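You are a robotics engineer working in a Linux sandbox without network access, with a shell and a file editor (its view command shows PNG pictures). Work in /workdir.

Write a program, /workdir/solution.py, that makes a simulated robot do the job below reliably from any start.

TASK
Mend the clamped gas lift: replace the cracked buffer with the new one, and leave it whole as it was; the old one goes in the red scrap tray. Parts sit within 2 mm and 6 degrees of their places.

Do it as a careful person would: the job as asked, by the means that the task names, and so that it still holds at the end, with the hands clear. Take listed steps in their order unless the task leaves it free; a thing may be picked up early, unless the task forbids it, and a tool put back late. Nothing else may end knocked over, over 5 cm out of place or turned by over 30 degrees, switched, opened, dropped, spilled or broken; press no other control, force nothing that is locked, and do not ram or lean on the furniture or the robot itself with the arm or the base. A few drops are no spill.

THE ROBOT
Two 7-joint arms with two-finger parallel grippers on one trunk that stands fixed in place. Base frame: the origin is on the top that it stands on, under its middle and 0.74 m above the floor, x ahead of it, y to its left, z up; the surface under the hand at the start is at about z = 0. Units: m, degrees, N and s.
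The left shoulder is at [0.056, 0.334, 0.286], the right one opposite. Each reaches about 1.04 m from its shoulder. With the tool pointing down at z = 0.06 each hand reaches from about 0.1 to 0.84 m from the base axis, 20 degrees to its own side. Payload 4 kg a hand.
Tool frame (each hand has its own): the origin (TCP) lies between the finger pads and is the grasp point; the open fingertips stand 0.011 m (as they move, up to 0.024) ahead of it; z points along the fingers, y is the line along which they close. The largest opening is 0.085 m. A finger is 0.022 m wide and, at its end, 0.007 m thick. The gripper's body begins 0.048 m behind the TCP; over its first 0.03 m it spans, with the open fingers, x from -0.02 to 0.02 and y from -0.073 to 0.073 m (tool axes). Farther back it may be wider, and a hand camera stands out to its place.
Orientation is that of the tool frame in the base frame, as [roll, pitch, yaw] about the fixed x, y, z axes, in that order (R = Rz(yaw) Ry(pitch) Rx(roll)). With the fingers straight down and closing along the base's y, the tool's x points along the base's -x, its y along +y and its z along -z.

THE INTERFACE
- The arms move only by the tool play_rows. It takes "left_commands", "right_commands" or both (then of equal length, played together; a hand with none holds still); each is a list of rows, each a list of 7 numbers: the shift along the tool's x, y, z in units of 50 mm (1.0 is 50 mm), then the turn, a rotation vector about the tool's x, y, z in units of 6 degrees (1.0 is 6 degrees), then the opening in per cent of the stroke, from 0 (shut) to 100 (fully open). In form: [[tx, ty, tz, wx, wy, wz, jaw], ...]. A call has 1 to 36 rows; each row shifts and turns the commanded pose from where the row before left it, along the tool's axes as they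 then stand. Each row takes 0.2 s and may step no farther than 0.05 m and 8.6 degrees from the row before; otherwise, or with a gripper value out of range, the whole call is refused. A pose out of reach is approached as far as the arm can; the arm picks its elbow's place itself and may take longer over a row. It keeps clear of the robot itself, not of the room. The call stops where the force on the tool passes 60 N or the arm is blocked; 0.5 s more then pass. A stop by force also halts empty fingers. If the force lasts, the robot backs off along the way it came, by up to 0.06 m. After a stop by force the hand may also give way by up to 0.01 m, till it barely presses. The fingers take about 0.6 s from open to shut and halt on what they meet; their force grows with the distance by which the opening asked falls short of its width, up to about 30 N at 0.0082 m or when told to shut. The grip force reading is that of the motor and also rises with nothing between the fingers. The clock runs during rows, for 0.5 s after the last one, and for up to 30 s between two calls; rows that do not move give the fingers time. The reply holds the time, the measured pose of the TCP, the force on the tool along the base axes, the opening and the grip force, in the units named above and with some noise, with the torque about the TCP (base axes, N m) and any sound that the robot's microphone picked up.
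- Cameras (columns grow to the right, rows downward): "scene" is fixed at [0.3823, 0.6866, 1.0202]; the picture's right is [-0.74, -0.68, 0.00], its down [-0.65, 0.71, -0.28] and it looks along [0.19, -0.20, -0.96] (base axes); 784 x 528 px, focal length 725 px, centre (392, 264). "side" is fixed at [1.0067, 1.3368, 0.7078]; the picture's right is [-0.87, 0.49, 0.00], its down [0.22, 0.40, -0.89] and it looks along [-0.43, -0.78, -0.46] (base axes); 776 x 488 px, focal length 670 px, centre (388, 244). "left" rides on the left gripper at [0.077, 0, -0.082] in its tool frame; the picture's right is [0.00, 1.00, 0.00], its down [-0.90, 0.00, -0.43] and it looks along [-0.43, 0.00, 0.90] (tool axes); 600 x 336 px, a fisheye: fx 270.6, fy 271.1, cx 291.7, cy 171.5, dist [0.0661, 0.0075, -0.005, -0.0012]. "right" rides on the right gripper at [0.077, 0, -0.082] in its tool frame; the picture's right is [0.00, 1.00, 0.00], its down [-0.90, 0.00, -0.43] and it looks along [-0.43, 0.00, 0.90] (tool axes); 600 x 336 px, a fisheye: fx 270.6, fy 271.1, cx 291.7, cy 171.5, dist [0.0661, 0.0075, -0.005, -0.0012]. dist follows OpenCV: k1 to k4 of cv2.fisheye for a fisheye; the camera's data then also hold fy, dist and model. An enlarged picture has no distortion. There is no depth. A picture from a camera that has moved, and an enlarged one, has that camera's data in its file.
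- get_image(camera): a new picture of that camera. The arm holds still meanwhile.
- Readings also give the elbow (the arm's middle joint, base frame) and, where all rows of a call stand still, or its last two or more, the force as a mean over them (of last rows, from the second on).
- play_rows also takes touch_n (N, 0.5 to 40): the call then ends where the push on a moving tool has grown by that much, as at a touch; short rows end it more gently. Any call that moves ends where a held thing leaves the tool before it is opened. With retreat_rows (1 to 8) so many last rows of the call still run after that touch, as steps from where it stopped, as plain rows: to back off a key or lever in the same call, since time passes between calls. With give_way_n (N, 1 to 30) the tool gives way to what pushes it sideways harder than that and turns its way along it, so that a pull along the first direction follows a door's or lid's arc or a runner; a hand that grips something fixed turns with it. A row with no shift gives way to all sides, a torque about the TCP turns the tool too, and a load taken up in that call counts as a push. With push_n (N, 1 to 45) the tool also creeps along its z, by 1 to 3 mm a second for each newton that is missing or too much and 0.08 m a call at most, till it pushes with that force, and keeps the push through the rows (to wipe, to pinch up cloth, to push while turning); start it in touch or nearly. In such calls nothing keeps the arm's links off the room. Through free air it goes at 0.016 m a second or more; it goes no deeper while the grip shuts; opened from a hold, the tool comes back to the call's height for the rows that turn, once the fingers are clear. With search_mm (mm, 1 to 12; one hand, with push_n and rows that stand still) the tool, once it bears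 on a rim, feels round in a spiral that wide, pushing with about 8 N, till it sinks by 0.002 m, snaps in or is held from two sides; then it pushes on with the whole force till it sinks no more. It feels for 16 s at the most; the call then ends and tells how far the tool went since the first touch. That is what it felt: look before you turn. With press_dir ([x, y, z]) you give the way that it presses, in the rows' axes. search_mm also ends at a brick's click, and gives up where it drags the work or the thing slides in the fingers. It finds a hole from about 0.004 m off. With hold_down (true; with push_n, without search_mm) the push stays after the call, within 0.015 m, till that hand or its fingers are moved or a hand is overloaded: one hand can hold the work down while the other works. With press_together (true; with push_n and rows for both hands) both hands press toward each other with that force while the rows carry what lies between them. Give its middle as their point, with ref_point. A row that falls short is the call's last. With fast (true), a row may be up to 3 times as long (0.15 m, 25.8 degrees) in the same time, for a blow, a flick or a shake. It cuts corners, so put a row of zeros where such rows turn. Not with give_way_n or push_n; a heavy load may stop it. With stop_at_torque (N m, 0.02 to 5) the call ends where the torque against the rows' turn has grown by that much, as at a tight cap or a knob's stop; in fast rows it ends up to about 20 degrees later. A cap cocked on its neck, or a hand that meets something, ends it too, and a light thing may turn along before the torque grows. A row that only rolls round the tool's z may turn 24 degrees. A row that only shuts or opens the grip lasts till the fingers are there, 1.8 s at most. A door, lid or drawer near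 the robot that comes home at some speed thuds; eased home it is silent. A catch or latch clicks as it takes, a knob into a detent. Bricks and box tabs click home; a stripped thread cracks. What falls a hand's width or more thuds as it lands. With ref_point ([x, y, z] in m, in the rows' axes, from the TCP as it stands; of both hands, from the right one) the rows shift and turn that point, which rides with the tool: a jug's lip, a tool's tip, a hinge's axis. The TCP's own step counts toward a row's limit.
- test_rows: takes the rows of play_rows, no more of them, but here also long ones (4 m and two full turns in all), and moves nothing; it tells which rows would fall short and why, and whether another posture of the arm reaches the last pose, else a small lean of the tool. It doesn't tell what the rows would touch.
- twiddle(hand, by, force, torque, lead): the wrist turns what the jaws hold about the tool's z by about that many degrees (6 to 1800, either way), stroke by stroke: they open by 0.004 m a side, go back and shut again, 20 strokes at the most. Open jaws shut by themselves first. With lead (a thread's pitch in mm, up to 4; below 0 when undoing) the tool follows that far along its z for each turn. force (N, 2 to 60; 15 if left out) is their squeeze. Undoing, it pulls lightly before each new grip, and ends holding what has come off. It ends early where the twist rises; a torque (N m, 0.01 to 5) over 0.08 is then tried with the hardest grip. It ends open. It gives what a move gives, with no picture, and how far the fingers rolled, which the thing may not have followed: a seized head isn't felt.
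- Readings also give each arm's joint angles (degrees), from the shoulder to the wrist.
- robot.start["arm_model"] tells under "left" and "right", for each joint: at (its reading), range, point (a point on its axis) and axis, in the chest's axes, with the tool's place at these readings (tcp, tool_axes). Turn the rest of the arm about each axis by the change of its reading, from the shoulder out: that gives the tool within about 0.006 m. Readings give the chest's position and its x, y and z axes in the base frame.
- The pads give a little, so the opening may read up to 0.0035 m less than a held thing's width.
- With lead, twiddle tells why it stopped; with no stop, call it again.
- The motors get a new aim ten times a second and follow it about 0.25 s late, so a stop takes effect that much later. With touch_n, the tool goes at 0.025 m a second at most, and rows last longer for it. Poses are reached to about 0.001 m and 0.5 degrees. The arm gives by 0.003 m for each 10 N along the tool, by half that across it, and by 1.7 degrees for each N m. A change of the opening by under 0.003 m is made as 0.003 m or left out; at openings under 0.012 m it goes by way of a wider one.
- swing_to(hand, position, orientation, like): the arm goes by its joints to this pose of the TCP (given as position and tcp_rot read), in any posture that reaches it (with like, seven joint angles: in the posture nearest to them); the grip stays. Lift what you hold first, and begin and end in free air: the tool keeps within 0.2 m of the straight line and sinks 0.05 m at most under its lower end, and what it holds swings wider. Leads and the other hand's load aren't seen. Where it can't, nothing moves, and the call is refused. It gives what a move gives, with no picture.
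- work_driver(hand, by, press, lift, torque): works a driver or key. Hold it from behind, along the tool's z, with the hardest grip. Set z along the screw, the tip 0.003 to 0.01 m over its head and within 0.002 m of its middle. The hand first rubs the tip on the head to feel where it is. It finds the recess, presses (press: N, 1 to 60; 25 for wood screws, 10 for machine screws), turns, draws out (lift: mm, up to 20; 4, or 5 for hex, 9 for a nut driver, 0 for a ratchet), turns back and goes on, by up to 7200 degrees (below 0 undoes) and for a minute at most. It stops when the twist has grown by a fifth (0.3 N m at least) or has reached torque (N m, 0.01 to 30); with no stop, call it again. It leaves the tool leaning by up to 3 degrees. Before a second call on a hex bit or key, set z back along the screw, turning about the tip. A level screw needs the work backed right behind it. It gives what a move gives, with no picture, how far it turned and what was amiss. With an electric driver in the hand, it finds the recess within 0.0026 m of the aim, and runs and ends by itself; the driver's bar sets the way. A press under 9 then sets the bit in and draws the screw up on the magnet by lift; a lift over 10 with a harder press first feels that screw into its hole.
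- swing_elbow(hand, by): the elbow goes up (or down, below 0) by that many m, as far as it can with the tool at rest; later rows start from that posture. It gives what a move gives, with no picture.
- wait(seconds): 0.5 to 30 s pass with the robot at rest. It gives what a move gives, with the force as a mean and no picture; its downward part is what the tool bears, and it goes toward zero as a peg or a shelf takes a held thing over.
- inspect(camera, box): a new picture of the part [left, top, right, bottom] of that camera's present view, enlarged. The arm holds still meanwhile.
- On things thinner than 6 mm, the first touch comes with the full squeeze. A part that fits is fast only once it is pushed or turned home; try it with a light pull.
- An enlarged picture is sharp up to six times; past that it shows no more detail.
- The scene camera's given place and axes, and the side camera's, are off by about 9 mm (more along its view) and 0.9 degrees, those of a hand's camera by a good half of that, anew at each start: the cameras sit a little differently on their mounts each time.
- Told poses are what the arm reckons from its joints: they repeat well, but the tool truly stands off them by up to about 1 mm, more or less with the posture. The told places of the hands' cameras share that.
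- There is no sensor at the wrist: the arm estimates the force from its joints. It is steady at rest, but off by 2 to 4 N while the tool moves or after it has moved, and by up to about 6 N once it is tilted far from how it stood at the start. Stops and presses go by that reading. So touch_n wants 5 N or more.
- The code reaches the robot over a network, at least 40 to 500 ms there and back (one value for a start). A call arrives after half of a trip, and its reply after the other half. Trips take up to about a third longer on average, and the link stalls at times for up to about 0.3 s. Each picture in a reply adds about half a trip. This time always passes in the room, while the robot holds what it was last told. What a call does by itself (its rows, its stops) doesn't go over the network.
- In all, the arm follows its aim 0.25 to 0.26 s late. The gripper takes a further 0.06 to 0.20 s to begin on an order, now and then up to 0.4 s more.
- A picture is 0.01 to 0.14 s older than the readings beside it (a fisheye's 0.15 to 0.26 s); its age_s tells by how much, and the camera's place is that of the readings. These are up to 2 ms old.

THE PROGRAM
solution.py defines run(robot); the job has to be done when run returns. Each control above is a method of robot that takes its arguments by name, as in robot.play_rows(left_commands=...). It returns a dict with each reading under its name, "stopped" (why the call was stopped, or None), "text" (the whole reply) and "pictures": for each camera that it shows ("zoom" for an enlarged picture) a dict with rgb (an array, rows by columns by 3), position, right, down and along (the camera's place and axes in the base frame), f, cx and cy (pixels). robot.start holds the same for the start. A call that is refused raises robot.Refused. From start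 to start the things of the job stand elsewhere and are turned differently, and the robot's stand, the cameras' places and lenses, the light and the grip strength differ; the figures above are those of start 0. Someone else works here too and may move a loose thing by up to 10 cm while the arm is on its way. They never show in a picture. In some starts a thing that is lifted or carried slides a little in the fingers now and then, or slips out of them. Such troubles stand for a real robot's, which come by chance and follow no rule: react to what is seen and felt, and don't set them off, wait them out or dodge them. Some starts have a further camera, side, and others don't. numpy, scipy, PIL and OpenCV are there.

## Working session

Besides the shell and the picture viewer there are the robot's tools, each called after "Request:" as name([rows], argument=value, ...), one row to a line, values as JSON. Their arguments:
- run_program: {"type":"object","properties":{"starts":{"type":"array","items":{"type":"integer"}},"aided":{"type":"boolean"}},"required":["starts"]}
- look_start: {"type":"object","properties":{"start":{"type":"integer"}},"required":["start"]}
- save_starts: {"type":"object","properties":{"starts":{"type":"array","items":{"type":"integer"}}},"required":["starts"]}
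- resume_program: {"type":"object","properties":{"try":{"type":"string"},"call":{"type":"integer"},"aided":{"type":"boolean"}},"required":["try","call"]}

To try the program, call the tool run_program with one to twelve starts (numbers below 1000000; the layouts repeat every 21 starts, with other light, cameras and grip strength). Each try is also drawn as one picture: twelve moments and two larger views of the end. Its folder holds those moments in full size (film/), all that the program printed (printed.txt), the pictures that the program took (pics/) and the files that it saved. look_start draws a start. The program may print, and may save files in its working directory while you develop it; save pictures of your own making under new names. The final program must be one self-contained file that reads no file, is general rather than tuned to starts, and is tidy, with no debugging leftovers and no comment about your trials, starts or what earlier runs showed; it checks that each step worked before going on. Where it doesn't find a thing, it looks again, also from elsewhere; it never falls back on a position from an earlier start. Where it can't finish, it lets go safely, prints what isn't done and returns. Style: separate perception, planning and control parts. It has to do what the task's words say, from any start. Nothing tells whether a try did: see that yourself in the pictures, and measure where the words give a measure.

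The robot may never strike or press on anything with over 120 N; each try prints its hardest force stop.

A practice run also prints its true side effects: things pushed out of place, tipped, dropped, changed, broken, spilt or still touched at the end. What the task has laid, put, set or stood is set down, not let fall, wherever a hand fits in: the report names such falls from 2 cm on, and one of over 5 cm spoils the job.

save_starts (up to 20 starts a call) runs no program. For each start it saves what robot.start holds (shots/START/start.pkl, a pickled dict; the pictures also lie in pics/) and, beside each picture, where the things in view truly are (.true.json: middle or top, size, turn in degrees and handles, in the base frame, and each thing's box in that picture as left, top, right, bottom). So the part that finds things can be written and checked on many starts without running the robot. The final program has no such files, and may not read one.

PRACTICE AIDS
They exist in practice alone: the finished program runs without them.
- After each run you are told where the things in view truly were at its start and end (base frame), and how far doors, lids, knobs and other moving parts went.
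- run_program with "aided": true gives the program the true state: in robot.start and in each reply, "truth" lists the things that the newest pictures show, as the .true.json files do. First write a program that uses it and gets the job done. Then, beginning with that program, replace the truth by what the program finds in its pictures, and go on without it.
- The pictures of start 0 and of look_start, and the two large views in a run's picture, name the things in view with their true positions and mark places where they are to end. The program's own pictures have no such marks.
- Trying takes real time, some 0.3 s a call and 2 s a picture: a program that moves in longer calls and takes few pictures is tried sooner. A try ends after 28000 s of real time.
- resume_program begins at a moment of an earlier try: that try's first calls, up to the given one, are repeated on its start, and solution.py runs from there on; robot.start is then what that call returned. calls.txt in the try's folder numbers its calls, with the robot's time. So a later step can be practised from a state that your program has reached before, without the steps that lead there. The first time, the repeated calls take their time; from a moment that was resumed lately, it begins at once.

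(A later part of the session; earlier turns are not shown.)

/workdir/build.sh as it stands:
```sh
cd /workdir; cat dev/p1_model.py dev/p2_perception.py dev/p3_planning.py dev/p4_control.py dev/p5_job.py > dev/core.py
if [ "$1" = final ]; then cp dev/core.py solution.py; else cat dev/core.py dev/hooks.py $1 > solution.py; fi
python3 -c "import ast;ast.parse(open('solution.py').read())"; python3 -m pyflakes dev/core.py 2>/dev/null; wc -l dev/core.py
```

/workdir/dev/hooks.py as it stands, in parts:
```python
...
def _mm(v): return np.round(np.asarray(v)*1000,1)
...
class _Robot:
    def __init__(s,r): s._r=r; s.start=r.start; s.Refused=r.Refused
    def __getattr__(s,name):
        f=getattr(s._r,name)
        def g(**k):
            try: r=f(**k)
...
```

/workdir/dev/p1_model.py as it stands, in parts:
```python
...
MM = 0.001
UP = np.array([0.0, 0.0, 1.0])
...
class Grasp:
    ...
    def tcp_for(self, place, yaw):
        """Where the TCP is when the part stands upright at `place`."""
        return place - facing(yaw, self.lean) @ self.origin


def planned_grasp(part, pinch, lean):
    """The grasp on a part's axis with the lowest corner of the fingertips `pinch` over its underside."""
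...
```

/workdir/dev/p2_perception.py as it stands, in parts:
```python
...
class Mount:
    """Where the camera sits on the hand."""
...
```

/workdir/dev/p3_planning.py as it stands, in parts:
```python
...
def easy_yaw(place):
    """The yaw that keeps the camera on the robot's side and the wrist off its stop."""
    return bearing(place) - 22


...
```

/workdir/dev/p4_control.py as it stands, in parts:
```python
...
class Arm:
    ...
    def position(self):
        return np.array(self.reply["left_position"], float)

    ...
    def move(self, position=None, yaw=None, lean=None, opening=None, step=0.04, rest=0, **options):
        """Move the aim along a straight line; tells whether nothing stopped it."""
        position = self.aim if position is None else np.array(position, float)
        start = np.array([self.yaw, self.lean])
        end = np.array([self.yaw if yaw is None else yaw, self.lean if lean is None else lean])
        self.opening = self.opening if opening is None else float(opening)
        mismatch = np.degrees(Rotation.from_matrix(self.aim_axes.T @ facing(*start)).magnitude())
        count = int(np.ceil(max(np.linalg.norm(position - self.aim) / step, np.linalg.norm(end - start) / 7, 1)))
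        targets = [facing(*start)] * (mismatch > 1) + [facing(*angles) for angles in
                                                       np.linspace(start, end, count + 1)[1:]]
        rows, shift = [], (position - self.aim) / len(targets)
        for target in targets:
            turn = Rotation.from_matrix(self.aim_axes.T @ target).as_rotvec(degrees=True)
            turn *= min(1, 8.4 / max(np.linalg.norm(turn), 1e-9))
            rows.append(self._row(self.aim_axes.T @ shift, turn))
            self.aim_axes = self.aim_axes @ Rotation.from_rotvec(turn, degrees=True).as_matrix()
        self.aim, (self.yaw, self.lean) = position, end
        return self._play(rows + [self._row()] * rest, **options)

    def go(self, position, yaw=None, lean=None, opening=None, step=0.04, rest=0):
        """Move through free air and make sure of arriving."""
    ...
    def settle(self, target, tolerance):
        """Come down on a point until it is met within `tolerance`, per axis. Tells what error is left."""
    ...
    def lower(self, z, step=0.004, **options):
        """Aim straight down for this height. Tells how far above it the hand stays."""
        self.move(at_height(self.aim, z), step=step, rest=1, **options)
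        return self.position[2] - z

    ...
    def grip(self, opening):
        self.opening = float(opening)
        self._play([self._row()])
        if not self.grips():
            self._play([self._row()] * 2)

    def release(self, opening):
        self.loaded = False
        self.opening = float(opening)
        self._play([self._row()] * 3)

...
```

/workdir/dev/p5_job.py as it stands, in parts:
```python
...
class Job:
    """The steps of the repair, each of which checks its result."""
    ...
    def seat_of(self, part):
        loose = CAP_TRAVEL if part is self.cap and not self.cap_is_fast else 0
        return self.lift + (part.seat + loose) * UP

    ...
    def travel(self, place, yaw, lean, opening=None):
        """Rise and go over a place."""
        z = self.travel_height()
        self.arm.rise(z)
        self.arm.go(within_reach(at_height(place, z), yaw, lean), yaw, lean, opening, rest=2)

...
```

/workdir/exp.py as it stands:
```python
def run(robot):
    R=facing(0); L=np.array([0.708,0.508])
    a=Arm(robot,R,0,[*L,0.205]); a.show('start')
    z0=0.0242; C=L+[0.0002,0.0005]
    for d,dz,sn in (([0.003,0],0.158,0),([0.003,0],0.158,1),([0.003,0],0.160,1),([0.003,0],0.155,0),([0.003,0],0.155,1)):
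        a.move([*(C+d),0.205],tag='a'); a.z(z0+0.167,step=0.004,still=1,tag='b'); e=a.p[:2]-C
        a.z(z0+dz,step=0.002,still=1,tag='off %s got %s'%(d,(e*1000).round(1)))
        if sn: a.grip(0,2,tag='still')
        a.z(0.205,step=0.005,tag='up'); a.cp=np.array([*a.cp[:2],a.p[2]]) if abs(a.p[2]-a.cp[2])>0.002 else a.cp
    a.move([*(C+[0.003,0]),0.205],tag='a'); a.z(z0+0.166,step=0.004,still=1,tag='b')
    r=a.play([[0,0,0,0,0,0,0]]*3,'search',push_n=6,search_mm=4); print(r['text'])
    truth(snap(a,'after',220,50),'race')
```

```bash
cd /workdir; sed -i 's/\[facing(\*start)\] \* (mismatch > 1)/[facing(*start)] * int(mismatch > 1)/' dev/p4_control.py; grep -n "mismatch" dev/p4_control.py; sh build.sh; cat last.sh
```

```text
71:        mismatch = np.degrees(Rotation.from_matrix(self.aim_axes.T @ facing(*start)).magnitude())
73:        targets = [facing(*start)] * int(mismatch > 1) + [facing(*angles) for angles in
1310 dev/core.py
D=$(ls -d runs/* | tail -1); echo $D; cat $D/printed.txt ; python3 mont.py tmp/a.png ${1:-3} ${2:-0.7} $(ls $D/pics/*.png | grep -v 000_)
```

Request:
run_program(starts=[0], aided=true)

```text
start 0: the program ran to its end; ended at 303 s after 161 calls; force stops 0; side effects: none; picture: runs/014_start0/film.png
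truly, at the start (base frame, m): new buffer middle [0.555, 0.419, 0.008], turned 96.0 degrees; outer sleeve middle [0.708, 0.508, 0.094], turned -135.0 degrees; copper washer middle [0.708, 0.508, 0.153], turned -135.0 degrees; retaining cap middle [0.708, 0.508, 0.163], turned -135.0 degrees; scrap tray top [0.606, 0.536, 0.004], turned -151.0 degrees
truly, at the end (base frame, m): new buffer middle [0.555, 0.419, 0.008], turned 96.0 degrees; bearing race middle [0.447, 0.433, 0.002], turned -136.0 degrees; ball cage middle [0.447, 0.433, 0.006], turned -136.0 degrees; bearing race middle [0.502, 0.458, 0.002], turned -133.0 degrees; outer sleeve middle [0.424, 0.29, 0.058], turned -157.0 degrees; copper washer middle [0.574, 0.356, 0.001], turned 123.0 degrees; retaining cap middle [0.623, 0.391, 0.007], turned -144.0 degrees; cracked buffer middle [0.708, 0.508, 0.123], turned -135.0 degrees; scrap tray top [0.606, 0.536, 0.004], turned -151.0 degrees; red scrap tray middle [0.606, 0.536, 0.013], turned -151.0 degrees; leaflet middle [0.712, 0.251, 0.133], turned -137.0 degrees
```

```bash
cd /workdir; cat runs/014_start0/printed.txt | cut -c1-260
```

```text
[16] calib [ 73.6  -1.4 -72.1] [-0.1 -0.   0.2] [707.8 508.3   0. ] misfit 0.2
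[20]   felt 193.6 exp 193.3 F 6.3
[27] tray (array([605.8, 536.3,   0.3]), 30) buffer [551.8 418.3   0.3] tone [-0.18000000715255737, 0.11999999731779099, 4.960000038146973]
[29]    ! swing_to p [702.5 510.2 222.4] F [2.4, 0.1, -1.4] w 0.0289 q [ -55   57  -70   73   45   54 -166]
[34] grip cap w 17.7 g 30.2 z 183.4 settle [-0.1 -0.7  0. ]/4
[35]    ! play_rows heard: pop p [702.6 510.9 228.1] F [2.4, 1.3, -3.0] w 0.0177 q [ -53   52  -61   73   34   51 -159]
[36]    ! swing_to p [703.  510.2 228.7] F [0.4, 0.9, -0.4] w 0.0177 q [ -34   40  -16   74  -15   47 -127]
[41]   set [621.8 392.3   0.3] yaw -31 lean 30 room 12 q [ -36   46  -26  106  -22   13 -108]
[46] grip copper washer w 27.6 g 29.9 z 174.3 settle [0.1 0.1 0.3]/2
[54]   set [573.8 356.3   0.3] yaw -110 lean 0 room 12 q [-13  46 -16  90  16  46 -81]
[59] grip sleeve w 49.6 g 29.8 z 143.9 settle [-0.1  0.3 -0.6]/2
[61]   grasp [ 27.    0.  102.7] -> [ 27.    0.1 103.6] lean 15.0->15.4 score 0.61 w 49.6
[66]   set [423.8 290.3   0.3] yaw -29 lean 15 room 12 q [  -5   15   -6  130  -15   22 -139]
[71] grip upper race w 24.9 g 29.8 z 161.9 settle [-0.   0.2  0.1]/2
[79]   set [501.8 458.3   0.3] yaw -6 lean 0 room 12 q [ -11   39    7  103   -8   38 -151]
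[84] grip ball cage w 21.7 g 29.9 z 160.0 settle [-0.7 -0.5  0.1]/2
[92]   set [447.8 434.3   0.3] yaw -8 lean 0 room 12 q [ -10   34    8  114   -8   32 -149]
[99] SETBACK in close_on : the fingers didn't close on the lower race p [708.  508.5 153.9] aim [707.4 508.9 154.7] w 0.0355 q [ -12   59   11   39  -10   83 -154]
[99] RECOVER lower race
[102]   seat lower race False [-2.  -0.2] 0.22
[109]   seen lower race [621.8 544.3   0.3] -> None [0.13, 0.16, 0.12, 0.13] yaw -107 lean 0 room 0 | 621,544:0.26 747,738:0.25
[115]   seen lower race [747.8 738.3   0.3] -> None [0.14, 0.14, 0.12, 0.14] yaw 8 lean 24 room -11 | 621,544:0.26 747,738:0.25
[123]   seen lower race [589.8 528.3   0.3] -> None [0.13, 0.23, 0.11, 0.13] yaw -107 lean 0 room 0 | 747,738:0.27 619,544:0.27 589,528:0.25
[141]   seen lower race [709.8 700.3   0.3] -> None [0.1, 0.1, 0.11, 0.11] yaw -8 lean 24 room -5 | 745,740:0.34 621,546:0.29 709,700:0.29
[157]   seen lower race [751.8 516.3   0.3] -> None [0.07, 0.08, 0.06, 0.07] yaw -7 lean 0 room -16 | 443,434:0.59 499,458:0.33 913,568:0.30 875,530:0.28
Stopped: the lower race wasn't found. Not done: take off the lower race; put the cracked buffer in the scrap tray; fit the new buffer; fit the lower race; fit the ball cage; fit the upper race; fit the sleeve; fit the copper washer; fit the cap; press the cap 
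calls 161 pics 39 cpu 13 real 350
                                                                                                                                                                                                                                                                    
```

View /workdir/runs/014_start0/film.png

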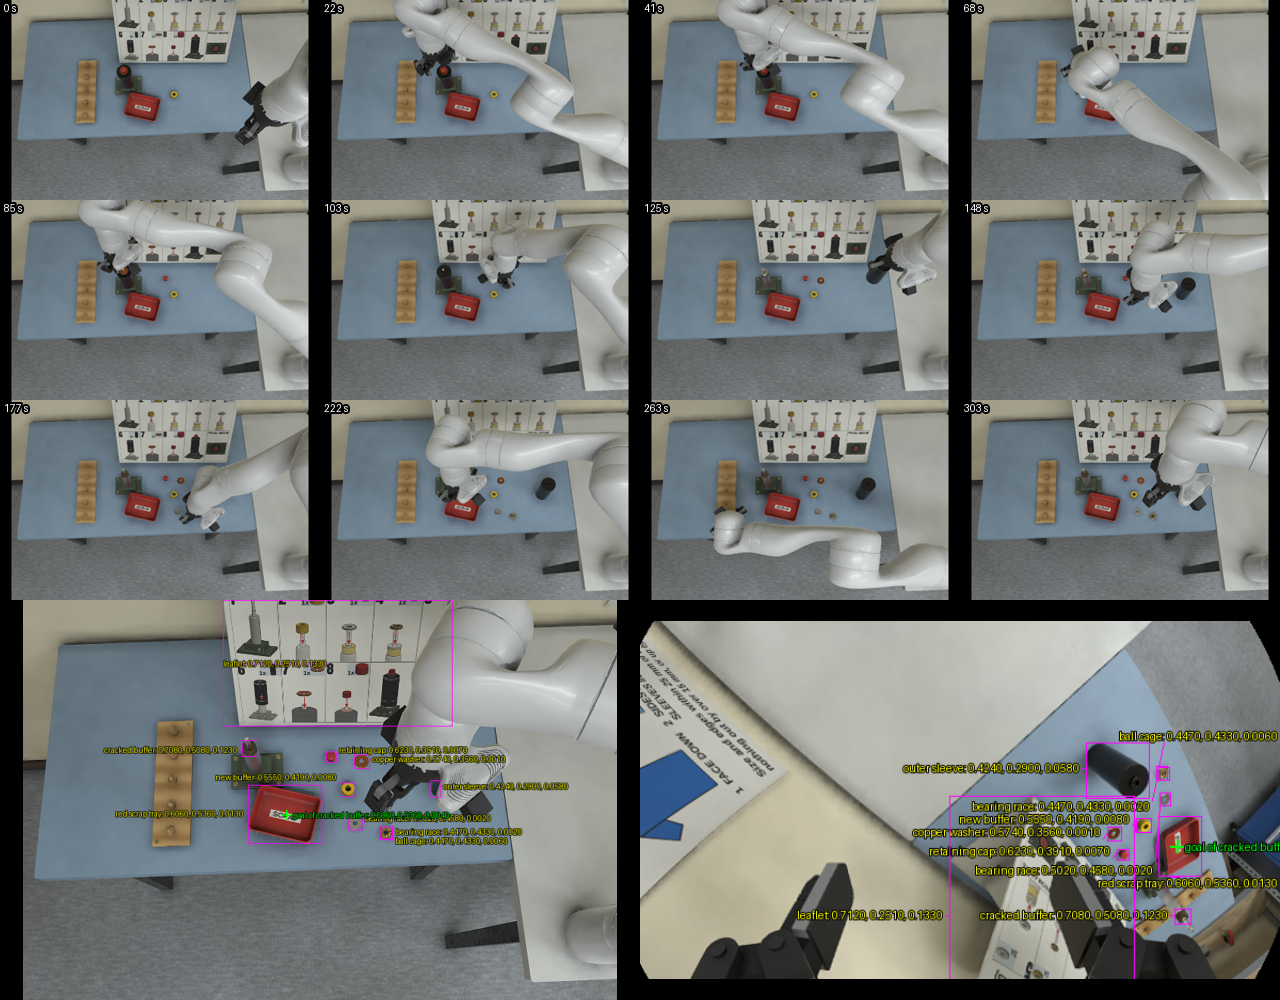

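```bash
cd /workdir; ls runs/014_start0 runs/014_start0/pics; sed -n 78,100p runs/014_start0/calls.txt | cut -c1-200; cat mont.py
```

```text
runs/014_start0:
calls.txt
film
film.png
log.pkl
pics
printed.txt
solution.py

runs/014_start0/pics:
000_left.json
000_left.png
000_right.json
000_right.png
000_scene.json
000_scene.png
000_side.json
000_side.png
002_left.json
002_left.png
003_zoom.json
003_zoom.png
006_zoom.json
006_zoom.png
010_zoom.json
010_zoom.png
012_zoom.json
012_zoom.png
015_zoom.json
015_zoom.png
017_zoom.json
017_zoom.png
020_zoom.json
020_zoom.png
029_left.json
029_left.png
032_left.json
032_left.png
034_left.json
034_left.png
063_left.json
063_left.png
079_zoom.json
079_zoom.png
095_left.json
095_left.png
111_left.json
111_left.png
128_zoom.json
128_zoom.png
130_left.json
130_left.png
133_left.json
133_left.png
136_zoom.json
136_zoom.png
140_left.json
140_left.png
143_zoom.json
143_zoom.png
146_left.json
146_left.png
149_left.json
149_left.png
152_zoom.json
152_zoom.png
156_left.json
156_left.png
158_left.json
158_left.png
160_left.json
160_left.png
162_left.json
162_left.png
167_left.json
167_left.png
169_left.json
169_left.png
173_zoom.json
173_zoom.png
176_left.json
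176_left.png
178_left.json
178_left.png
181_left.json
181_left.png
183_left.json
183_left.png
185_left.json
185_left.png
187_left.json
187_left.png
191_zoom.json
191_zoom.png
194_left.json
194_left.png
78 154.2 s play_rows
79 155.5 s play_rows
80 157.2 s play_rows
81 159.6 s play_rows
82 161.7 s play_rows
83 163.2 s play_rows
84 164.3 s play_rows
85 166.7 s play_rows
86 169.3 s play_rows
87 169.5 s get_image
88 171.0 s play_rows
89 172.6 s play_rows
90 175.1 s play_rows
91 177.0 s play_rows
92 178.3 s play_rows
93 179.8 s play_rows
94 182.5 s play_rows
95 184.8 s play_rows
96 186.1 s play_rows
97 187.4 s play_rows
98 188.5 s play_rows
99 190.1 s play_rows
100 191.6 s play_rows
import sys
from PIL import Image, ImageDraw
def mont(files, out, cols=2, scale=1.0, label=True):
    ims=[Image.open(f).convert('RGB') for f in files]
    ims=[i.resize((int(i.width*scale),int(i.height*scale)),Image.LANCZOS) for i in ims]
    w=max(i.width for i in ims);h=max(i.height for i in ims)
    rows=(len(ims)+cols-1)//cols
    M=Image.new('RGB',(w*cols,h*rows))
    d=ImageDraw.Draw(M)
    for k,i in enumerate(ims):
        M.paste(i,((k%cols)*w,(k//cols)*h))
        if label: d.text(((k%cols)*w+3,(k//cols)*h+3),'/'.join(files[k].split('/')[-3:]),fill=(255,0,255))
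    M.save(out)
if __name__=='__main__':
    mont(sys.argv[4:],sys.argv[1],int(sys.argv[2]),float(sys.argv[3]))
```

```bash
cd /workdir; P=runs/014_start0/pics; python3 mont.py tmp/a.png 2 1.0 $P/095_left.png $P/111_left.png $P/128_zoom.png $P/130_left.png; ls runs/014_start0/film; cat runs/008_start0/printed.txt | cut -c1-220 | head -80
```

```text
00_0s.png
01_22s.png
02_41s.png
03_68s.png
04_85s.png
05_103s.png
06_125s.png
07_148s.png
08_177s.png
09_222s.png
10_263s.png
11_303s.png
3 swung e [ 0.1  0.3 -0.4] a [-0.2 -0.  -0.1] z 0.2222 F [1.6, 2.5, 0.6] w 0.0319 g 0.0
[-53.0, 51.9, -60.1, 73.8, 34.2, 49.4, -160.6]
4 down e [-0.1 -0.   0.3] a [-0.1 -0.1 -0.1] z 0.1829 F [1.4, 2.1, -0.3] w 0.0319 g 0.0
5 grip e [-0.1  0.1  0.3] a [-0.2 -0.  -0.1] z 0.1829 F [1.6, 2.5, -0.5] w 0.0177 g 29.9
6 pulled e [0.3 0.2 1.3] a [-0.1 -0.1 -0.1] z 0.2189 F [2.1, 0.8, -1.0] w 0.0177 g 29.6 heard: pop
   T retaining cap [0.708, 0.508, 0.198] [0.018, 0.018, 0.014] -134.0 0 [0.191, 0.205]
10 swung e [ 0.3 -0.6  0. ] a [-0.  -0.  -0.1] z 0.23 F [1.8, -1.0, -0.9] w 0.0177 g 29.7
[-26.7, 38.1, -2.6, 74.3, -25.9, 48.6, -120.9]
13 set cap e [ 0.7 -0.1  2.1] a [-0.1 -0.1 -0.3] z 0.0277 F [-0.7, 2.9, 3.9] w 0.0177 g 30.0
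[-35.3, 48.3, -35.6, 124.4, -34.2, -15.4, -108.9]
   T retaining cap [0.581, 0.395, 0.007] [0.018, 0.018, 0.014] -130.0 0 [0.0, 0.015]
25 cu down e [-0.1  0.1  0.6] a [ 0.   0.1 -0. ] z 0.1745 F [-1.3, 2.1, -3.0] w 0.0405 g 0.0
26 grip e [-0.1  0.1  1. ] a [ 0.1 -0.  -0. ] z 0.1749 F [-1.2, 2.0, -2.7] w 0.0279 g 29.9
29 up e [-0.2  0.4  1.2] a [0.  0.  0.1] z 0.2062 F [0.1, 0.4, -2.0] w 0.0279 g 29.6
   T copper washer [0.708, 0.508, 0.184] [0.028, 0.028, 0.002] -135.0 0 [0.183, 0.185]
34 set e [0.1 0.2 2.7] a [0.  0.  0.1] z 0.0237 F [-0.2, 1.4, 4.2] w 0.0279 g 29.8
44 sleeve down e [-0.1  0.  -0.2] a [-0.1  0.1 -0. ] z 0.1413 F [0.6, 0.3, -1.5] w 0.0709 g 0.1
45 sleeve e [-0.2  0.   0. ] a [-0.1  0.1 -0. ] z 0.1415 F [0.5, 0.5, -1.8] w 0.0485 g 29.8
48 up e [-0.   0.   1.3] a [-0.1  0.1 -0. ] z 0.2828 F [-0.3, -0.2, -3.9] w 0.0485 g 29.8
[-6.6, 42.3, 26.6, 52.9, -24.7, 74.9, -151.4]
   T outer sleeve [0.708, 0.507, 0.235] [0.05, 0.05, 0.115] -135.0 0 [0.177, 0.293]
53 set e [-0.   0.   2.4] a [0. 0. 0.] z 0.1049 F [0.1, 2.5, 1.6] w 0.0485 g 29.7
69 r1 down e [-0.9 -0.3  0.1] a [-0.1  0.2 -0.2] z 0.1627 F [1.1, 2.0, -0.6] w 0.0369 g 0.2
70 grip e [-0.9  0.1  0.4] a [-0.1  0.2 -0.2] z 0.163 F [1.0, 2.5, -0.6] w 0.0249 g 29.4
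73 up e [-0.4 -0.7  1.2] a [-0.1  0.2 -0.2] z 0.2062 F [-0.3, 2.5, -2.5] w 0.0249 g 30.0
   T bearing race [0.708, 0.508, 0.133] [0.025, 0.025, 0.003] -135.0 0 [0.131, 0.134]
   T bearing race [0.708, 0.507, 0.183] [0.025, 0.025, 0.003] -135.0 0 [0.182, 0.185]
78 set e [-1.  -0.6  2.9] a [-0.1  0.2 -0.1] z 0.0239 F [-0.1, -1.4, 2.9] w 0.0249 g 30.2
87 cage down e [-0.9 -0.3  1.1] a [-0.1  0.  -0.1] z 0.1603 F [1.7, 2.5, -2.7] w 0.0336 g 0.0
88 grip e [-0.9  0.1  1.3] a [-0.   0.  -0.1] z 0.1605 F [1.4, 2.7, -2.0] w 0.022 g 29.6
91 up e [-0.5 -0.5  1. ] a [-0.1  0.  -0.1] z 0.206 F [-0.2, 0.9, -2.6] w 0.022 g 30.0
   T ball cage [0.708, 0.507, 0.182] [0.022, 0.022, 0.005] -134.0 0 [0.18, 0.185]
96 set e [ 0.  -0.5  5.4] a [-0.1 -0.   0. ] z 0.0264 F [-2.6, 1.3, 7.8] w 0.022 g 29.1
97  e [ 0.  -0.4  5.3] a [-0.1 -0.   0. ] z 0.0263 F [-0.6, 1.3, -2.5] w 0.0336 g 0.1
105 r2 down e [-0.7 -0.3  0.2] a [-0.1  0.  -0. ] z 0.1548 F [0.7, 0.8, -1.7] w 0.0369 g 0.0
106 grip e [-0.7  0.1  0.5] a [-0.  0. -0.] z 0.1551 F [1.3, 2.2, -1.8] w 0.0249 g 29.8
109 up e [-1.   0.2  0.6] a [-0.1  0.  -0. ] z 0.2056 F [-0.8, -0.2, -0.7] w 0.0249 g 30.2
   T bearing race [0.708, 0.508, 0.183] [0.025, 0.025, 0.003] -135.0 0 [0.181, 0.185]
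114 set e [ 0.  -0.1  3.1] a [-0.1 -0.1 -0. ] z 0.0241 F [-2.2, 0.4, 4.4] w 0.0249 g 30.0
123 old down e [-0.6 -0.6 -0.7] a [-0.1 -0.   0. ] z 0.1424 F [0.2, 2.1, -1.1] w 0.0369 g 0.0
124 grip e [-0.8  0.1 -0.5] a [0. 0. 0.] z 0.1426 F [0.0, 4.1, -0.4] w 0.0239 g 30.3
127 up e [-0.9 -0.7 -0.2] a [-0.1 -0.   0. ] z 0.2048 F [-1.1, 1.5, -1.5] w 0.0239 g 30.1
   T cracked buffer [0.708, 0.507, 0.185] [0.024, 0.024, 0.015] -135.0 0 [0.177, 0.192]
132 set e [-0.2 -0.6  2.6] a [-0.1 -0.1 -0. ] z 0.0316 F [-1.5, -0.8, 3.8] w 0.0239 g 29.8
142 rodtop e [-0.8 -0.4  1.8] a [-0.  -0.1  0. ] z 0.1868 F [-0.4, 1.1, 0.9] w 0.0 g 23.9
149 END e [-1.  -0.2 -0.6] a [ 0.1 -0.1 -0.1] z 0.2094 F [-0.3, 0.4, -1.6] w 0.0405 g 0.0
[0.708 0.508 0.21 ]
```

View /workdir/tmp/a.png

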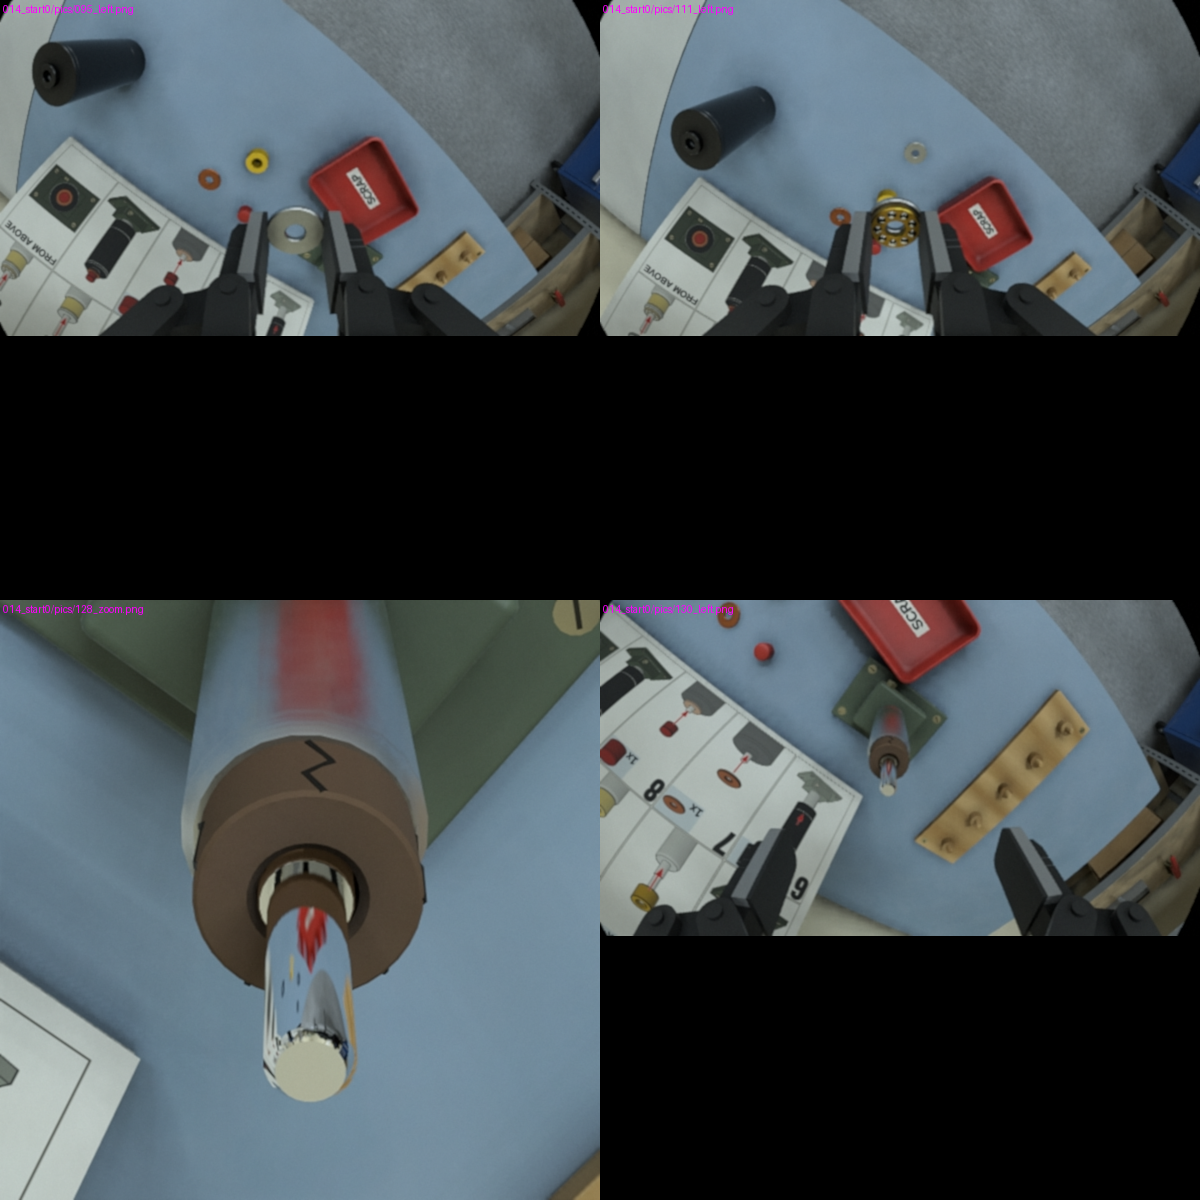

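```bash
cd /workdir; cat > dev/x1.py <<'EOF'


def run(robot):
    robot=_Robot(robot)
    job=Job(robot); arm=job.arm
    job.lift=np.array([0.7078,0.5083,0.0003]); job.mount=Mount(np.array([0.0736,-0.0014,-0.0724])-Mount.OFFSET,np.radians([-0.1,0,0.2]))
    cage=job.parts[4]; yaw=easy_yaw(job.lift)
    def tr():
        r=robot.get_image(camera='left')
        return [(t['name'],np.round(np.array(t.get('middle'))*1000,1).tolist()) for t in r['truth'] if t['name'] in('bearing race','ball cage') and t['middle'][0]>0.65]
    for pinch in (3.0,2.5,2.0,1.6,1.3,1.3,0.8):
        g=planned_grasp(cage,pinch*MM,0); tcp=g.tcp_for(job.seat_of(cage),yaw)
        job.travel(tcp,yaw,0,cage.opening)
        e=arm.settle(tcp,[1.2*MM,1.2*MM,0.4*MM]); z0=arm.position[2]
        arm.grip(0); z1=arm.position[2]; w=arm.width
        arm.move(arm.aim+0.016*UP,step=0.006)
        print(pinch,'z',_mm(z0),_mm(z1),'w',w,arm.width,'up',_mm(arm.position[2]),tr())
        arm.lower(tcp[2]+0.5*MM); arm.release(cage.opening)
    print(' '*2500)
EOF
sh build.sh dev/x1.py
```

```text
1310 dev/core.py
```

Request:
resume_program(try="014_start0", call=80, aided=true)

```text
start 0: the program crashed; ended at 157 s after 0 calls; force stops 0; side effects: none; picture: runs/015_start0/film.png
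truly, at the start (base frame, m): new buffer middle [0.555, 0.419, 0.008], turned 96.0 degrees; outer sleeve middle [0.708, 0.508, 0.094], turned -135.0 degrees; copper washer middle [0.708, 0.508, 0.153], turned -135.0 degrees; retaining cap middle [0.708, 0.508, 0.163], turned -135.0 degrees; scrap tray top [0.606, 0.536, 0.004], turned -151.0 degrees
truly, at the end (base frame, m): new buffer middle [0.555, 0.419, 0.008], turned 96.0 degrees; bearing race middle [0.708, 0.508, 0.133], turned -135.0 degrees; ball cage middle [0.708, 0.508, 0.137], turned -135.0 degrees; bearing race middle [0.502, 0.458, 0.002], turned -133.0 degrees; outer sleeve middle [0.424, 0.29, 0.058], turned -157.0 degrees; copper washer middle [0.574, 0.356, 0.001], turned 123.0 degrees; retaining cap middle [0.623, 0.391, 0.007], turned -144.0 degrees; cracked buffer middle [0.708, 0.508, 0.123], turned -135.0 degrees; scrap tray top [0.606, 0.536, 0.004], turned -151.0 degrees; red scrap tray middle [0.606, 0.536, 0.013], turned -151.0 degrees; leaflet middle [0.712, 0.251, 0.133], turned -137.0 degrees
Traceback (most recent call last):
  File "solution.py", line 1385, in run
    job=Job(robot); arm=job.arm
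  File "solution.py", line 1370, in _i
    def _i(s,r): _S['job']=s; _init(s,r)
                              ~~~~~^^^^^
  File "solution.py", line 844, in __init__
    self.arm = Arm(robot)
               ~~~^^^^^^^
  File "solution.py", line 670, in __init__
    self.lens = robot.start["pictures"]["left"]
                ~~~~~~~~~~~~~~~~~~~~~~~^^^^^^^^
KeyError: 'left'
```

```bash
cd /workdir; python3 - <<'EOF'
s=open('dev/hooks.py').read()
s=s.replace("    def __init__(s,r): s._r=r; s.start=r.start; s.Refused=r.Refused\n","""    def __init__(s,r):
        s._r=r; s.start=r.start; s.Refused=r.Refused
        if 'left' not in (s.start.get('pictures') or {}): s.start={**s.start,'pictures':r.get_image(camera='left')['pictures']}
""")
open('dev/hooks.py','w').write(s)
EOF
sh build.sh dev/x1.py
```

```text
1310 dev/core.py
```

Request:
resume_program(try="014_start0", call=80, aided=true)

```text
start 0: the program crashed; ended at 168 s after 8 calls; force stops 0; side effects: none; picture: runs/016_start0/film.png
truly, at the start (base frame, m): new buffer middle [0.555, 0.419, 0.008], turned 96.0 degrees; outer sleeve middle [0.708, 0.508, 0.094], turned -135.0 degrees; copper washer middle [0.708, 0.508, 0.153], turned -135.0 degrees; retaining cap middle [0.708, 0.508, 0.163], turned -135.0 degrees; scrap tray top [0.606, 0.536, 0.004], turned -151.0 degrees
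truly, at the end (base frame, m): new buffer middle [0.555, 0.419, 0.008], turned 96.0 degrees; bearing race middle [0.708, 0.508, 0.133], turned -134.0 degrees; ball cage middle [0.708, 0.508, 0.137], turned -134.0 degrees; bearing race middle [0.502, 0.458, 0.002], turned -133.0 degrees; outer sleeve middle [0.424, 0.29, 0.058], turned -157.0 degrees; copper washer middle [0.574, 0.356, 0.001], turned 123.0 degrees; retaining cap middle [0.623, 0.391, 0.007], turned -144.0 degrees; cracked buffer middle [0.708, 0.508, 0.123], turned -135.0 degrees; scrap tray top [0.606, 0.536, 0.004], turned -151.0 degrees; red scrap tray middle [0.606, 0.536, 0.013], turned -151.0 degrees; leaflet middle [0.712, 0.251, 0.133], turned -137.0 degrees
Traceback (most recent call last):
  File "solution.py", line 1399, in run
    print(pinch,'z',_mm(z0),_mm(z1),'w',w,arm.width,'up',_mm(arm.position[2]),tr())
                                                                              ~~^^
  File "solution.py", line 1392, in tr
    return [(t['name'],np.round(np.array(t.get('middle'))*1000,1).tolist()) for t in r['truth'] if t['name'] in('bearing race','ball cage') and t['middle'][0]>0.65]
                                                                                                                                                ~^^^^^^^^^^
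KeyError: 'middle'
```

```bash
cd /workdir; cat $(ls -d runs/* | tail -1)/printed.txt | cut -c1-260
```

```text
Traceback (most recent call last):
  File "solution.py", line 1399, in run
    print(pinch,'z',_mm(z0),_mm(z1),'w',w,arm.width,'up',_mm(arm.position[2]),tr())
                                                                              ~~^^
  File "solution.py", line 1392, in tr
    return [(t['name'],np.round(np.array(t.get('middle'))*1000,1).tolist()) for t in r['truth'] if t['name'] in('bearing race','ball cage') and t['middle'][0]>0.65]
                                                                                                                                                ~^^^^^^^^^^
KeyError: 'middle'
```

```bash
cd /workdir; cat shots/0/pics/000_scene.true.json | head -c 900; echo; grep -n "def T\b\|def tr\|truth" lib1.py exp.py | head
```

```text
{"time_s": 0.0, "things": [{"name": "new buffer", "centre": [0.555, 0.419, 0.008], "size": [0.024, 0.024, 0.015], "yaw": 96.0, "tilt": 0, "foot_top_z": [0.0, 0.015], "box": [420, 241, 438, 259]}, {"name": "outer sleeve", "centre": [0.708, 0.508, 0.094], "size": [0.05, 0.05, 0.115], "yaw": -135.0, "tilt": 0, "foot_top_z": [0.037, 0.152], "box": [277, 171, 324, 235]}, {"name": "copper washer", "centre": [0.708, 0.508, 0.153], "size": [0.028, 0.028, 0.002], "yaw": -135.0, "tilt": 0, "foot_top_z": [0.152, 0.154], "box": [285, 176, 307, 197]}, {"name": "retaining cap", "centre": [0.708, 0.508, 0.163], "size": [0.018, 0.018, 0.014], "yaw": -135.0, "tilt": 0, "foot_top_z": [0.155, 0.17], "box": [287, 175, 303, 192]}, {"name": "scrap tray", "top": [0.606, 0.536, 0.004], "size": [0.106, 0.076], "yaw": -151.0}]}
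lib1.py:51:def truth(r,only=None):
lib1.py:52:    for t in r.get('truth',[]):
lib1.py:58:    DATA.append(dict(tag=tag,pic=pic,p=a.p,R=a.R,w=a.last['left_gripper_width'],truth=r.get('truth')))
exp.py:12:    truth(snap(a,'after',220,50),'race')
```

```bash
cd /workdir; sed -i "s/t.get('middle')/t['centre']/; s/t\['middle'\]/t['centre']/" dev/x1.py; sh build.sh dev/x1.py
```

```text
1310 dev/core.py
```

Request:
resume_program(try="014_start0", call=80, aided=true)

```text
start 0: the program ran to its end; ended at 255 s after 71 calls; force stops 0; side effects: none; picture: runs/017_start0/film.png
truly, at the start (base frame, m): new buffer middle [0.555, 0.419, 0.008], turned 96.0 degrees; outer sleeve middle [0.708, 0.508, 0.094], turned -135.0 degrees; copper washer middle [0.708, 0.508, 0.153], turned -135.0 degrees; retaining cap middle [0.708, 0.508, 0.163], turned -135.0 degrees; scrap tray top [0.606, 0.536, 0.004], turned -151.0 degrees
truly, at the end (base frame, m): new buffer middle [0.555, 0.419, 0.008], turned 96.0 degrees; bearing race middle [0.708, 0.509, 0.133], turned -130.0 degrees; ball cage middle [0.708, 0.508, 0.137], turned -120.0 degrees; bearing race middle [0.502, 0.458, 0.002], turned -133.0 degrees; outer sleeve middle [0.424, 0.29, 0.058], turned -157.0 degrees; copper washer middle [0.574, 0.356, 0.001], turned 123.0 degrees; retaining cap middle [0.623, 0.391, 0.007], turned -144.0 degrees; cracked buffer middle [0.708, 0.508, 0.123], turned -135.0 degrees; scrap tray top [0.606, 0.536, 0.004], turned -151.0 degrees; red scrap tray middle [0.606, 0.536, 0.013], turned -151.0 degrees; leaflet middle [0.712, 0.251, 0.133], turned -137.0 degrees
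```

```bash
cd /workdir; cat $(ls -d runs/* | tail -1)/printed.txt | cut -c1-260
```

```text
3.0 z 161.0 163.5 w 0.008 0.008 up 163.5 [('bearing race', [708.0, 508.0, 133.0]), ('ball cage', [708.0, 508.0, 137.0])]
2.5 z 160.6 164.3 w 0.008 0.008 up 164.3 [('bearing race', [708.0, 509.0, 133.0]), ('ball cage', [708.0, 508.0, 137.0])]
2.0 z 160.5 163.5 w 0.008 0.008 up 163.5 [('bearing race', [708.0, 508.0, 133.0]), ('ball cage', [708.0, 508.0, 137.0])]
1.6 z 160.3 163.7 w 0.008 0.008 up 163.7 [('bearing race', [708.0, 508.0, 133.0]), ('ball cage', [708.0, 508.0, 137.0])]
1.3 z 159.6 159.8 w 0.0213 0.0213 up 175.8 [('bearing race', [708.0, 509.0, 133.0]), ('ball cage', [708.0, 508.0, 152.0])]
1.3 z 159.9 160.0 w 0.0213 0.0203 up 175.8 [('bearing race', [708.0, 509.0, 133.0]), ('ball cage', [708.0, 508.0, 152.0])]
0.8 z 159.4 159.5 w 0.0203 0.0203 up 175.6 [('bearing race', [708.0, 509.0, 133.0]), ('ball cage', [708.0, 508.0, 152.0])]
                                                                                                                                                                                                                                                                    
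```

```bash
cd /workdir; cat > dev/x1.py <<'EOF'


def run(robot):
    robot=_Robot(robot)
    job=Job(robot); arm=job.arm; arm.opening=0.0
    job.lift=np.array([0.7078,0.5083,0.0003]); job.mount=Mount(np.array([0.0736,-0.0014,-0.0724])-Mount.OFFSET,np.radians([-0.1,0,0.2]))
    def tr():
        r=robot.inspect(camera='left',box=[240,170,345,275])
        return [(t['name'],np.round(np.array(t['centre'])*1000,1).tolist(),t['tilt']) for t in r['truth'] if t['name'] in('bearing race','ball cage') and t['centre'][0]>0.65]
    print(_mm(arm.position),arm.width,tr())
    for dz in (4,8,12,20):
        arm.move(arm.aim+dz*MM*UP,step=0.006)
        print(_mm(arm.position),arm.width,tr())
    print(' '*2500)
EOF
sh build.sh dev/x1.py
```

```text
1310 dev/core.py
```

Request:
resume_program(try="014_start0", call=84, aided=true)

```text
start 0: the program ran to its end; ended at 171 s after 10 calls; force stops 0; side effects: gl cage is still touched; picture: runs/018_start0/film.png
truly, at the start (base frame, m): new buffer middle [0.555, 0.419, 0.008], turned 96.0 degrees; outer sleeve middle [0.708, 0.508, 0.094], turned -135.0 degrees; copper washer middle [0.708, 0.508, 0.153], turned -135.0 degrees; retaining cap middle [0.708, 0.508, 0.163], turned -135.0 degrees; scrap tray top [0.606, 0.536, 0.004], turned -151.0 degrees
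truly, at the end (base frame, m): new buffer middle [0.555, 0.419, 0.008], turned 96.0 degrees; bearing race middle [0.708, 0.508, 0.176], turned -135.0 degrees; ball cage middle [0.708, 0.508, 0.18], turned -135.0 degrees; bearing race middle [0.502, 0.458, 0.002], turned -133.0 degrees; outer sleeve middle [0.424, 0.29, 0.058], turned -157.0 degrees; copper washer middle [0.574, 0.356, 0.001], turned 123.0 degrees; retaining cap middle [0.623, 0.391, 0.007], turned -144.0 degrees; cracked buffer middle [0.708, 0.508, 0.123], turned -135.0 degrees; scrap tray top [0.606, 0.536, 0.004], turned -151.0 degrees; red scrap tray middle [0.606, 0.536, 0.013], turned -151.0 degrees; leaflet middle [0.712, 0.251, 0.133], turned -137.0 degrees
```

```bash
cd /workdir; D=$(ls -d runs/* | tail -1); cat $D/printed.txt | cut -c1-260; python3 mont.py tmp/a.png 3 0.7 $D/pics/*zoom.png
```

```text
[708.4 508.6 159.9] 0.0217 [('bearing race', [708.0, 509.0, 132.0], 0), ('ball cage', [708.0, 509.0, 136.0], 0)]
[708.1 508.5 163.4] 0.0217 [('bearing race', [708.0, 508.0, 136.0], 0), ('ball cage', [708.0, 508.0, 140.0], 0)]
[708.  508.4 171.9] 0.0217 [('bearing race', [708.0, 508.0, 144.0], 0), ('ball cage', [708.0, 508.0, 148.0], 0)]
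[708.1 508.3 183.9] 0.0217 [('bearing race', [708.0, 508.0, 156.0], 0), ('ball cage', [708.0, 508.0, 160.0], 0)]
[708.  508.2 204.5] 0.0217 [('bearing race', [708.0, 508.0, 177.0], 0), ('ball cage', [708.0, 508.0, 181.0], 0)]
                                                                                                                                                                                                                                                                    
```

View /workdir/tmp/a.png

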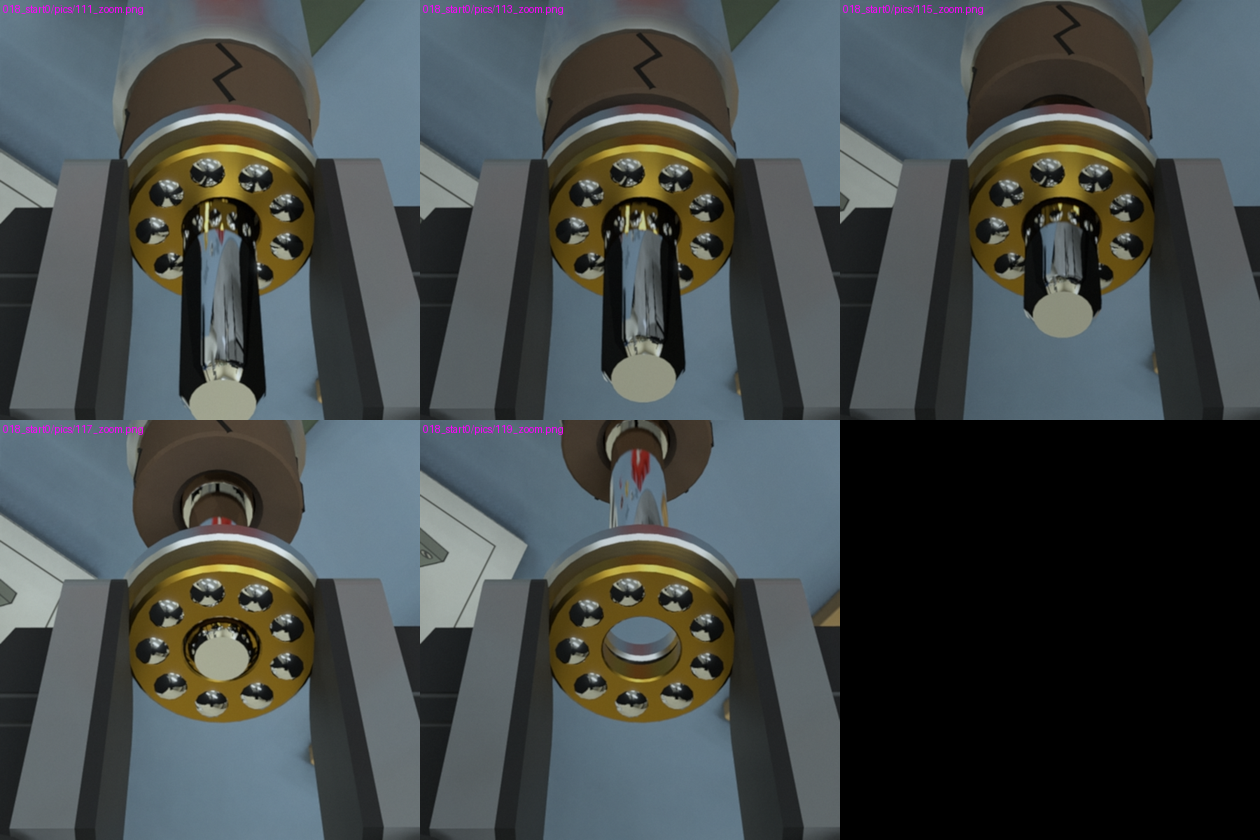

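```bash
cd /workdir; cat > dev/x1.py <<'EOF'


def run(robot):
    robot=_Robot(robot)
    job=Job(robot); arm=job.arm
    job.lift=np.array([0.7078,0.5083,0.0003]); job.mount=Mount(np.array([0.0736,-0.0014,-0.0724])-Mount.OFFSET,np.radians([-0.1,0,0.2]))
    cage=job.parts[4]; yaw=easy_yaw(job.lift)
    def tr():
        r=robot.inspect(camera='left',box=[240,170,345,275])
        return [(t['name'][:4],int(t['centre'][2]*1000+.5),t['yaw']) for t in r['truth'] if t['name'] in('bearing race','ball cage') and t['centre'][0]>0.65]
    for pinch,sq in ((0.6,0),(0.6,0),(0.6,21),(0.0,0),(0,21),(-0.6,0),(-0.6,21),(-1.2,0),(1.3,21),(1.3,0),(1.8,21),(1.8,0)):
        g=planned_grasp(cage,pinch*MM,0); tcp=g.tcp_for(job.seat_of(cage),yaw)
        arm.go(tcp+0.02*UP,yaw,0,cage.opening)
        e=arm.settle(tcp,[1.2*MM,1.2*MM,0.3*MM]); z0=arm.position[2]; f0=arm.push
        arm.grip(sq*MM); z1=arm.position[2]; w=arm.width; f1=arm.push; gf=arm.reply['left_grasp_force']
        if w>0.015:
            arm.move(arm.aim+0.012*UP,step=0.006)
            print(pinch,sq,'z',_mm(z0),_mm(z1),'F',f0,f1,'g',gf,'w',w,arm.width,'up',_mm(arm.position[2]),tr())
            arm.lower(z1+0.5*MM)
        else: print(pinch,sq,'z',_mm(z0),_mm(z1),'over')
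        arm.release(cage.opening)
    print(' '*2500)
EOF
sh build.sh dev/x1.py
```

```text
1310 dev/core.py
```

Request:
resume_program(try="014_start0", call=81, aided=true)

```text
start 0: the program ran to its end; ended at 305 s after 122 calls; force stops 0; side effects: none; picture: runs/019_start0/film.png
truly, at the start (base frame, m): new buffer middle [0.555, 0.419, 0.008], turned 96.0 degrees; outer sleeve middle [0.708, 0.508, 0.094], turned -135.0 degrees; copper washer middle [0.708, 0.508, 0.153], turned -135.0 degrees; retaining cap middle [0.708, 0.508, 0.163], turned -135.0 degrees; scrap tray top [0.606, 0.536, 0.004], turned -151.0 degrees
truly, at the end (base frame, m): new buffer middle [0.555, 0.419, 0.008], turned 96.0 degrees; bearing race middle [0.708, 0.508, 0.133], turned -135.0 degrees; ball cage middle [0.708, 0.508, 0.137], turned -120.0 degrees; bearing race middle [0.502, 0.458, 0.002], turned -133.0 degrees; outer sleeve middle [0.424, 0.29, 0.058], turned -157.0 degrees; copper washer middle [0.574, 0.356, 0.001], turned 123.0 degrees; retaining cap middle [0.623, 0.391, 0.007], turned -144.0 degrees; cracked buffer middle [0.708, 0.508, 0.123], turned -135.0 degrees; scrap tray top [0.606, 0.536, 0.004], turned -151.0 degrees; red scrap tray middle [0.606, 0.536, 0.013], turned -151.0 degrees; leaflet middle [0.712, 0.251, 0.133], turned -137.0 degrees
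```

```bash
cd /workdir; D=$(ls -d runs/* | tail -1); cat $D/printed.txt | cut -c1-200; python3 mont.py tmp/a.png 4 0.5 $D/pics/*zoom.png
```

```text
0.6 0 z 158.9 159.1 F -1.1 -1.2 g 29.6 w 0.0217 0.0217 up 171.2 [('bear', 133, -136.0), ('ball', 148, -135.0)]
0.6 0 z 159.0 159.1 F -0.7 -0.7 g 30.1 w 0.0217 0.0217 up 171.6 [('bear', 133, -136.0), ('ball', 149, -134.0)]
0.6 21 z 158.8 159.0 F -1.1 -1.1 g 2.2 w 0.0217 0.0217 up 171.4 [('bear', 133, -136.0), ('ball', 149, -132.0)]
0.0 0 z 158.5 158.6 F -1.5 -1.5 g 29.9 w 0.0217 0.0217 up 171.2 [('bear', 133, -136.0), ('ball', 149, -131.0)]
0 21 z 158.2 158.3 F -1.4 -1.4 g 0.0 w 0.0213 0.0213 up 170.9 [('bear', 133, -136.0), ('ball', 137, -129.0)]
-0.6 0 z 157.7 157.8 F -0.6 -0.6 g 29.9 w 0.0213 0.0213 up 170.6 [('bear', 133, -136.0), ('ball', 149, -128.0)]
-0.6 21 z 157.5 157.8 F -2.1 -0.7 g 0.0 w 0.0213 0.0213 up 169.8 [('bear', 133, -136.0), ('ball', 137, -125.0)]
-1.2 0 z 156.9 157.9 F -0.6 1.2 g 30.0 w 0.0207 0.0207 up 169.0 [('bear', 133, -136.0), ('ball', 149, -122.0)]
1.3 21 z 159.6 159.6 F 0.5 0.4 g 0.1 w 0.0203 0.0203 up 172.2 [('bear', 133, -136.0), ('ball', 137, -122.0)]
1.3 0 z 159.8 159.9 F -3.3 -3.3 g 29.6 w 0.0203 0.0203 up 172.2 [('bear', 133, -135.0), ('ball', 148, -119.0)]
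1.8 21 z 160.3 160.5 F -2.0 -2.0 g 0.0 w 0.0217 0.0217 up 172.7 [('bear', 133, -135.0), ('ball', 137, -120.0)]
1.8 0 z 159.9 159.9 F -1.3 -1.3 g 29.8 w 0.0203 0.0203 up 172.7 [('bear', 133, -135.0), ('ball', 149, -120.0)]
                                                                                                                                                                                                        
```

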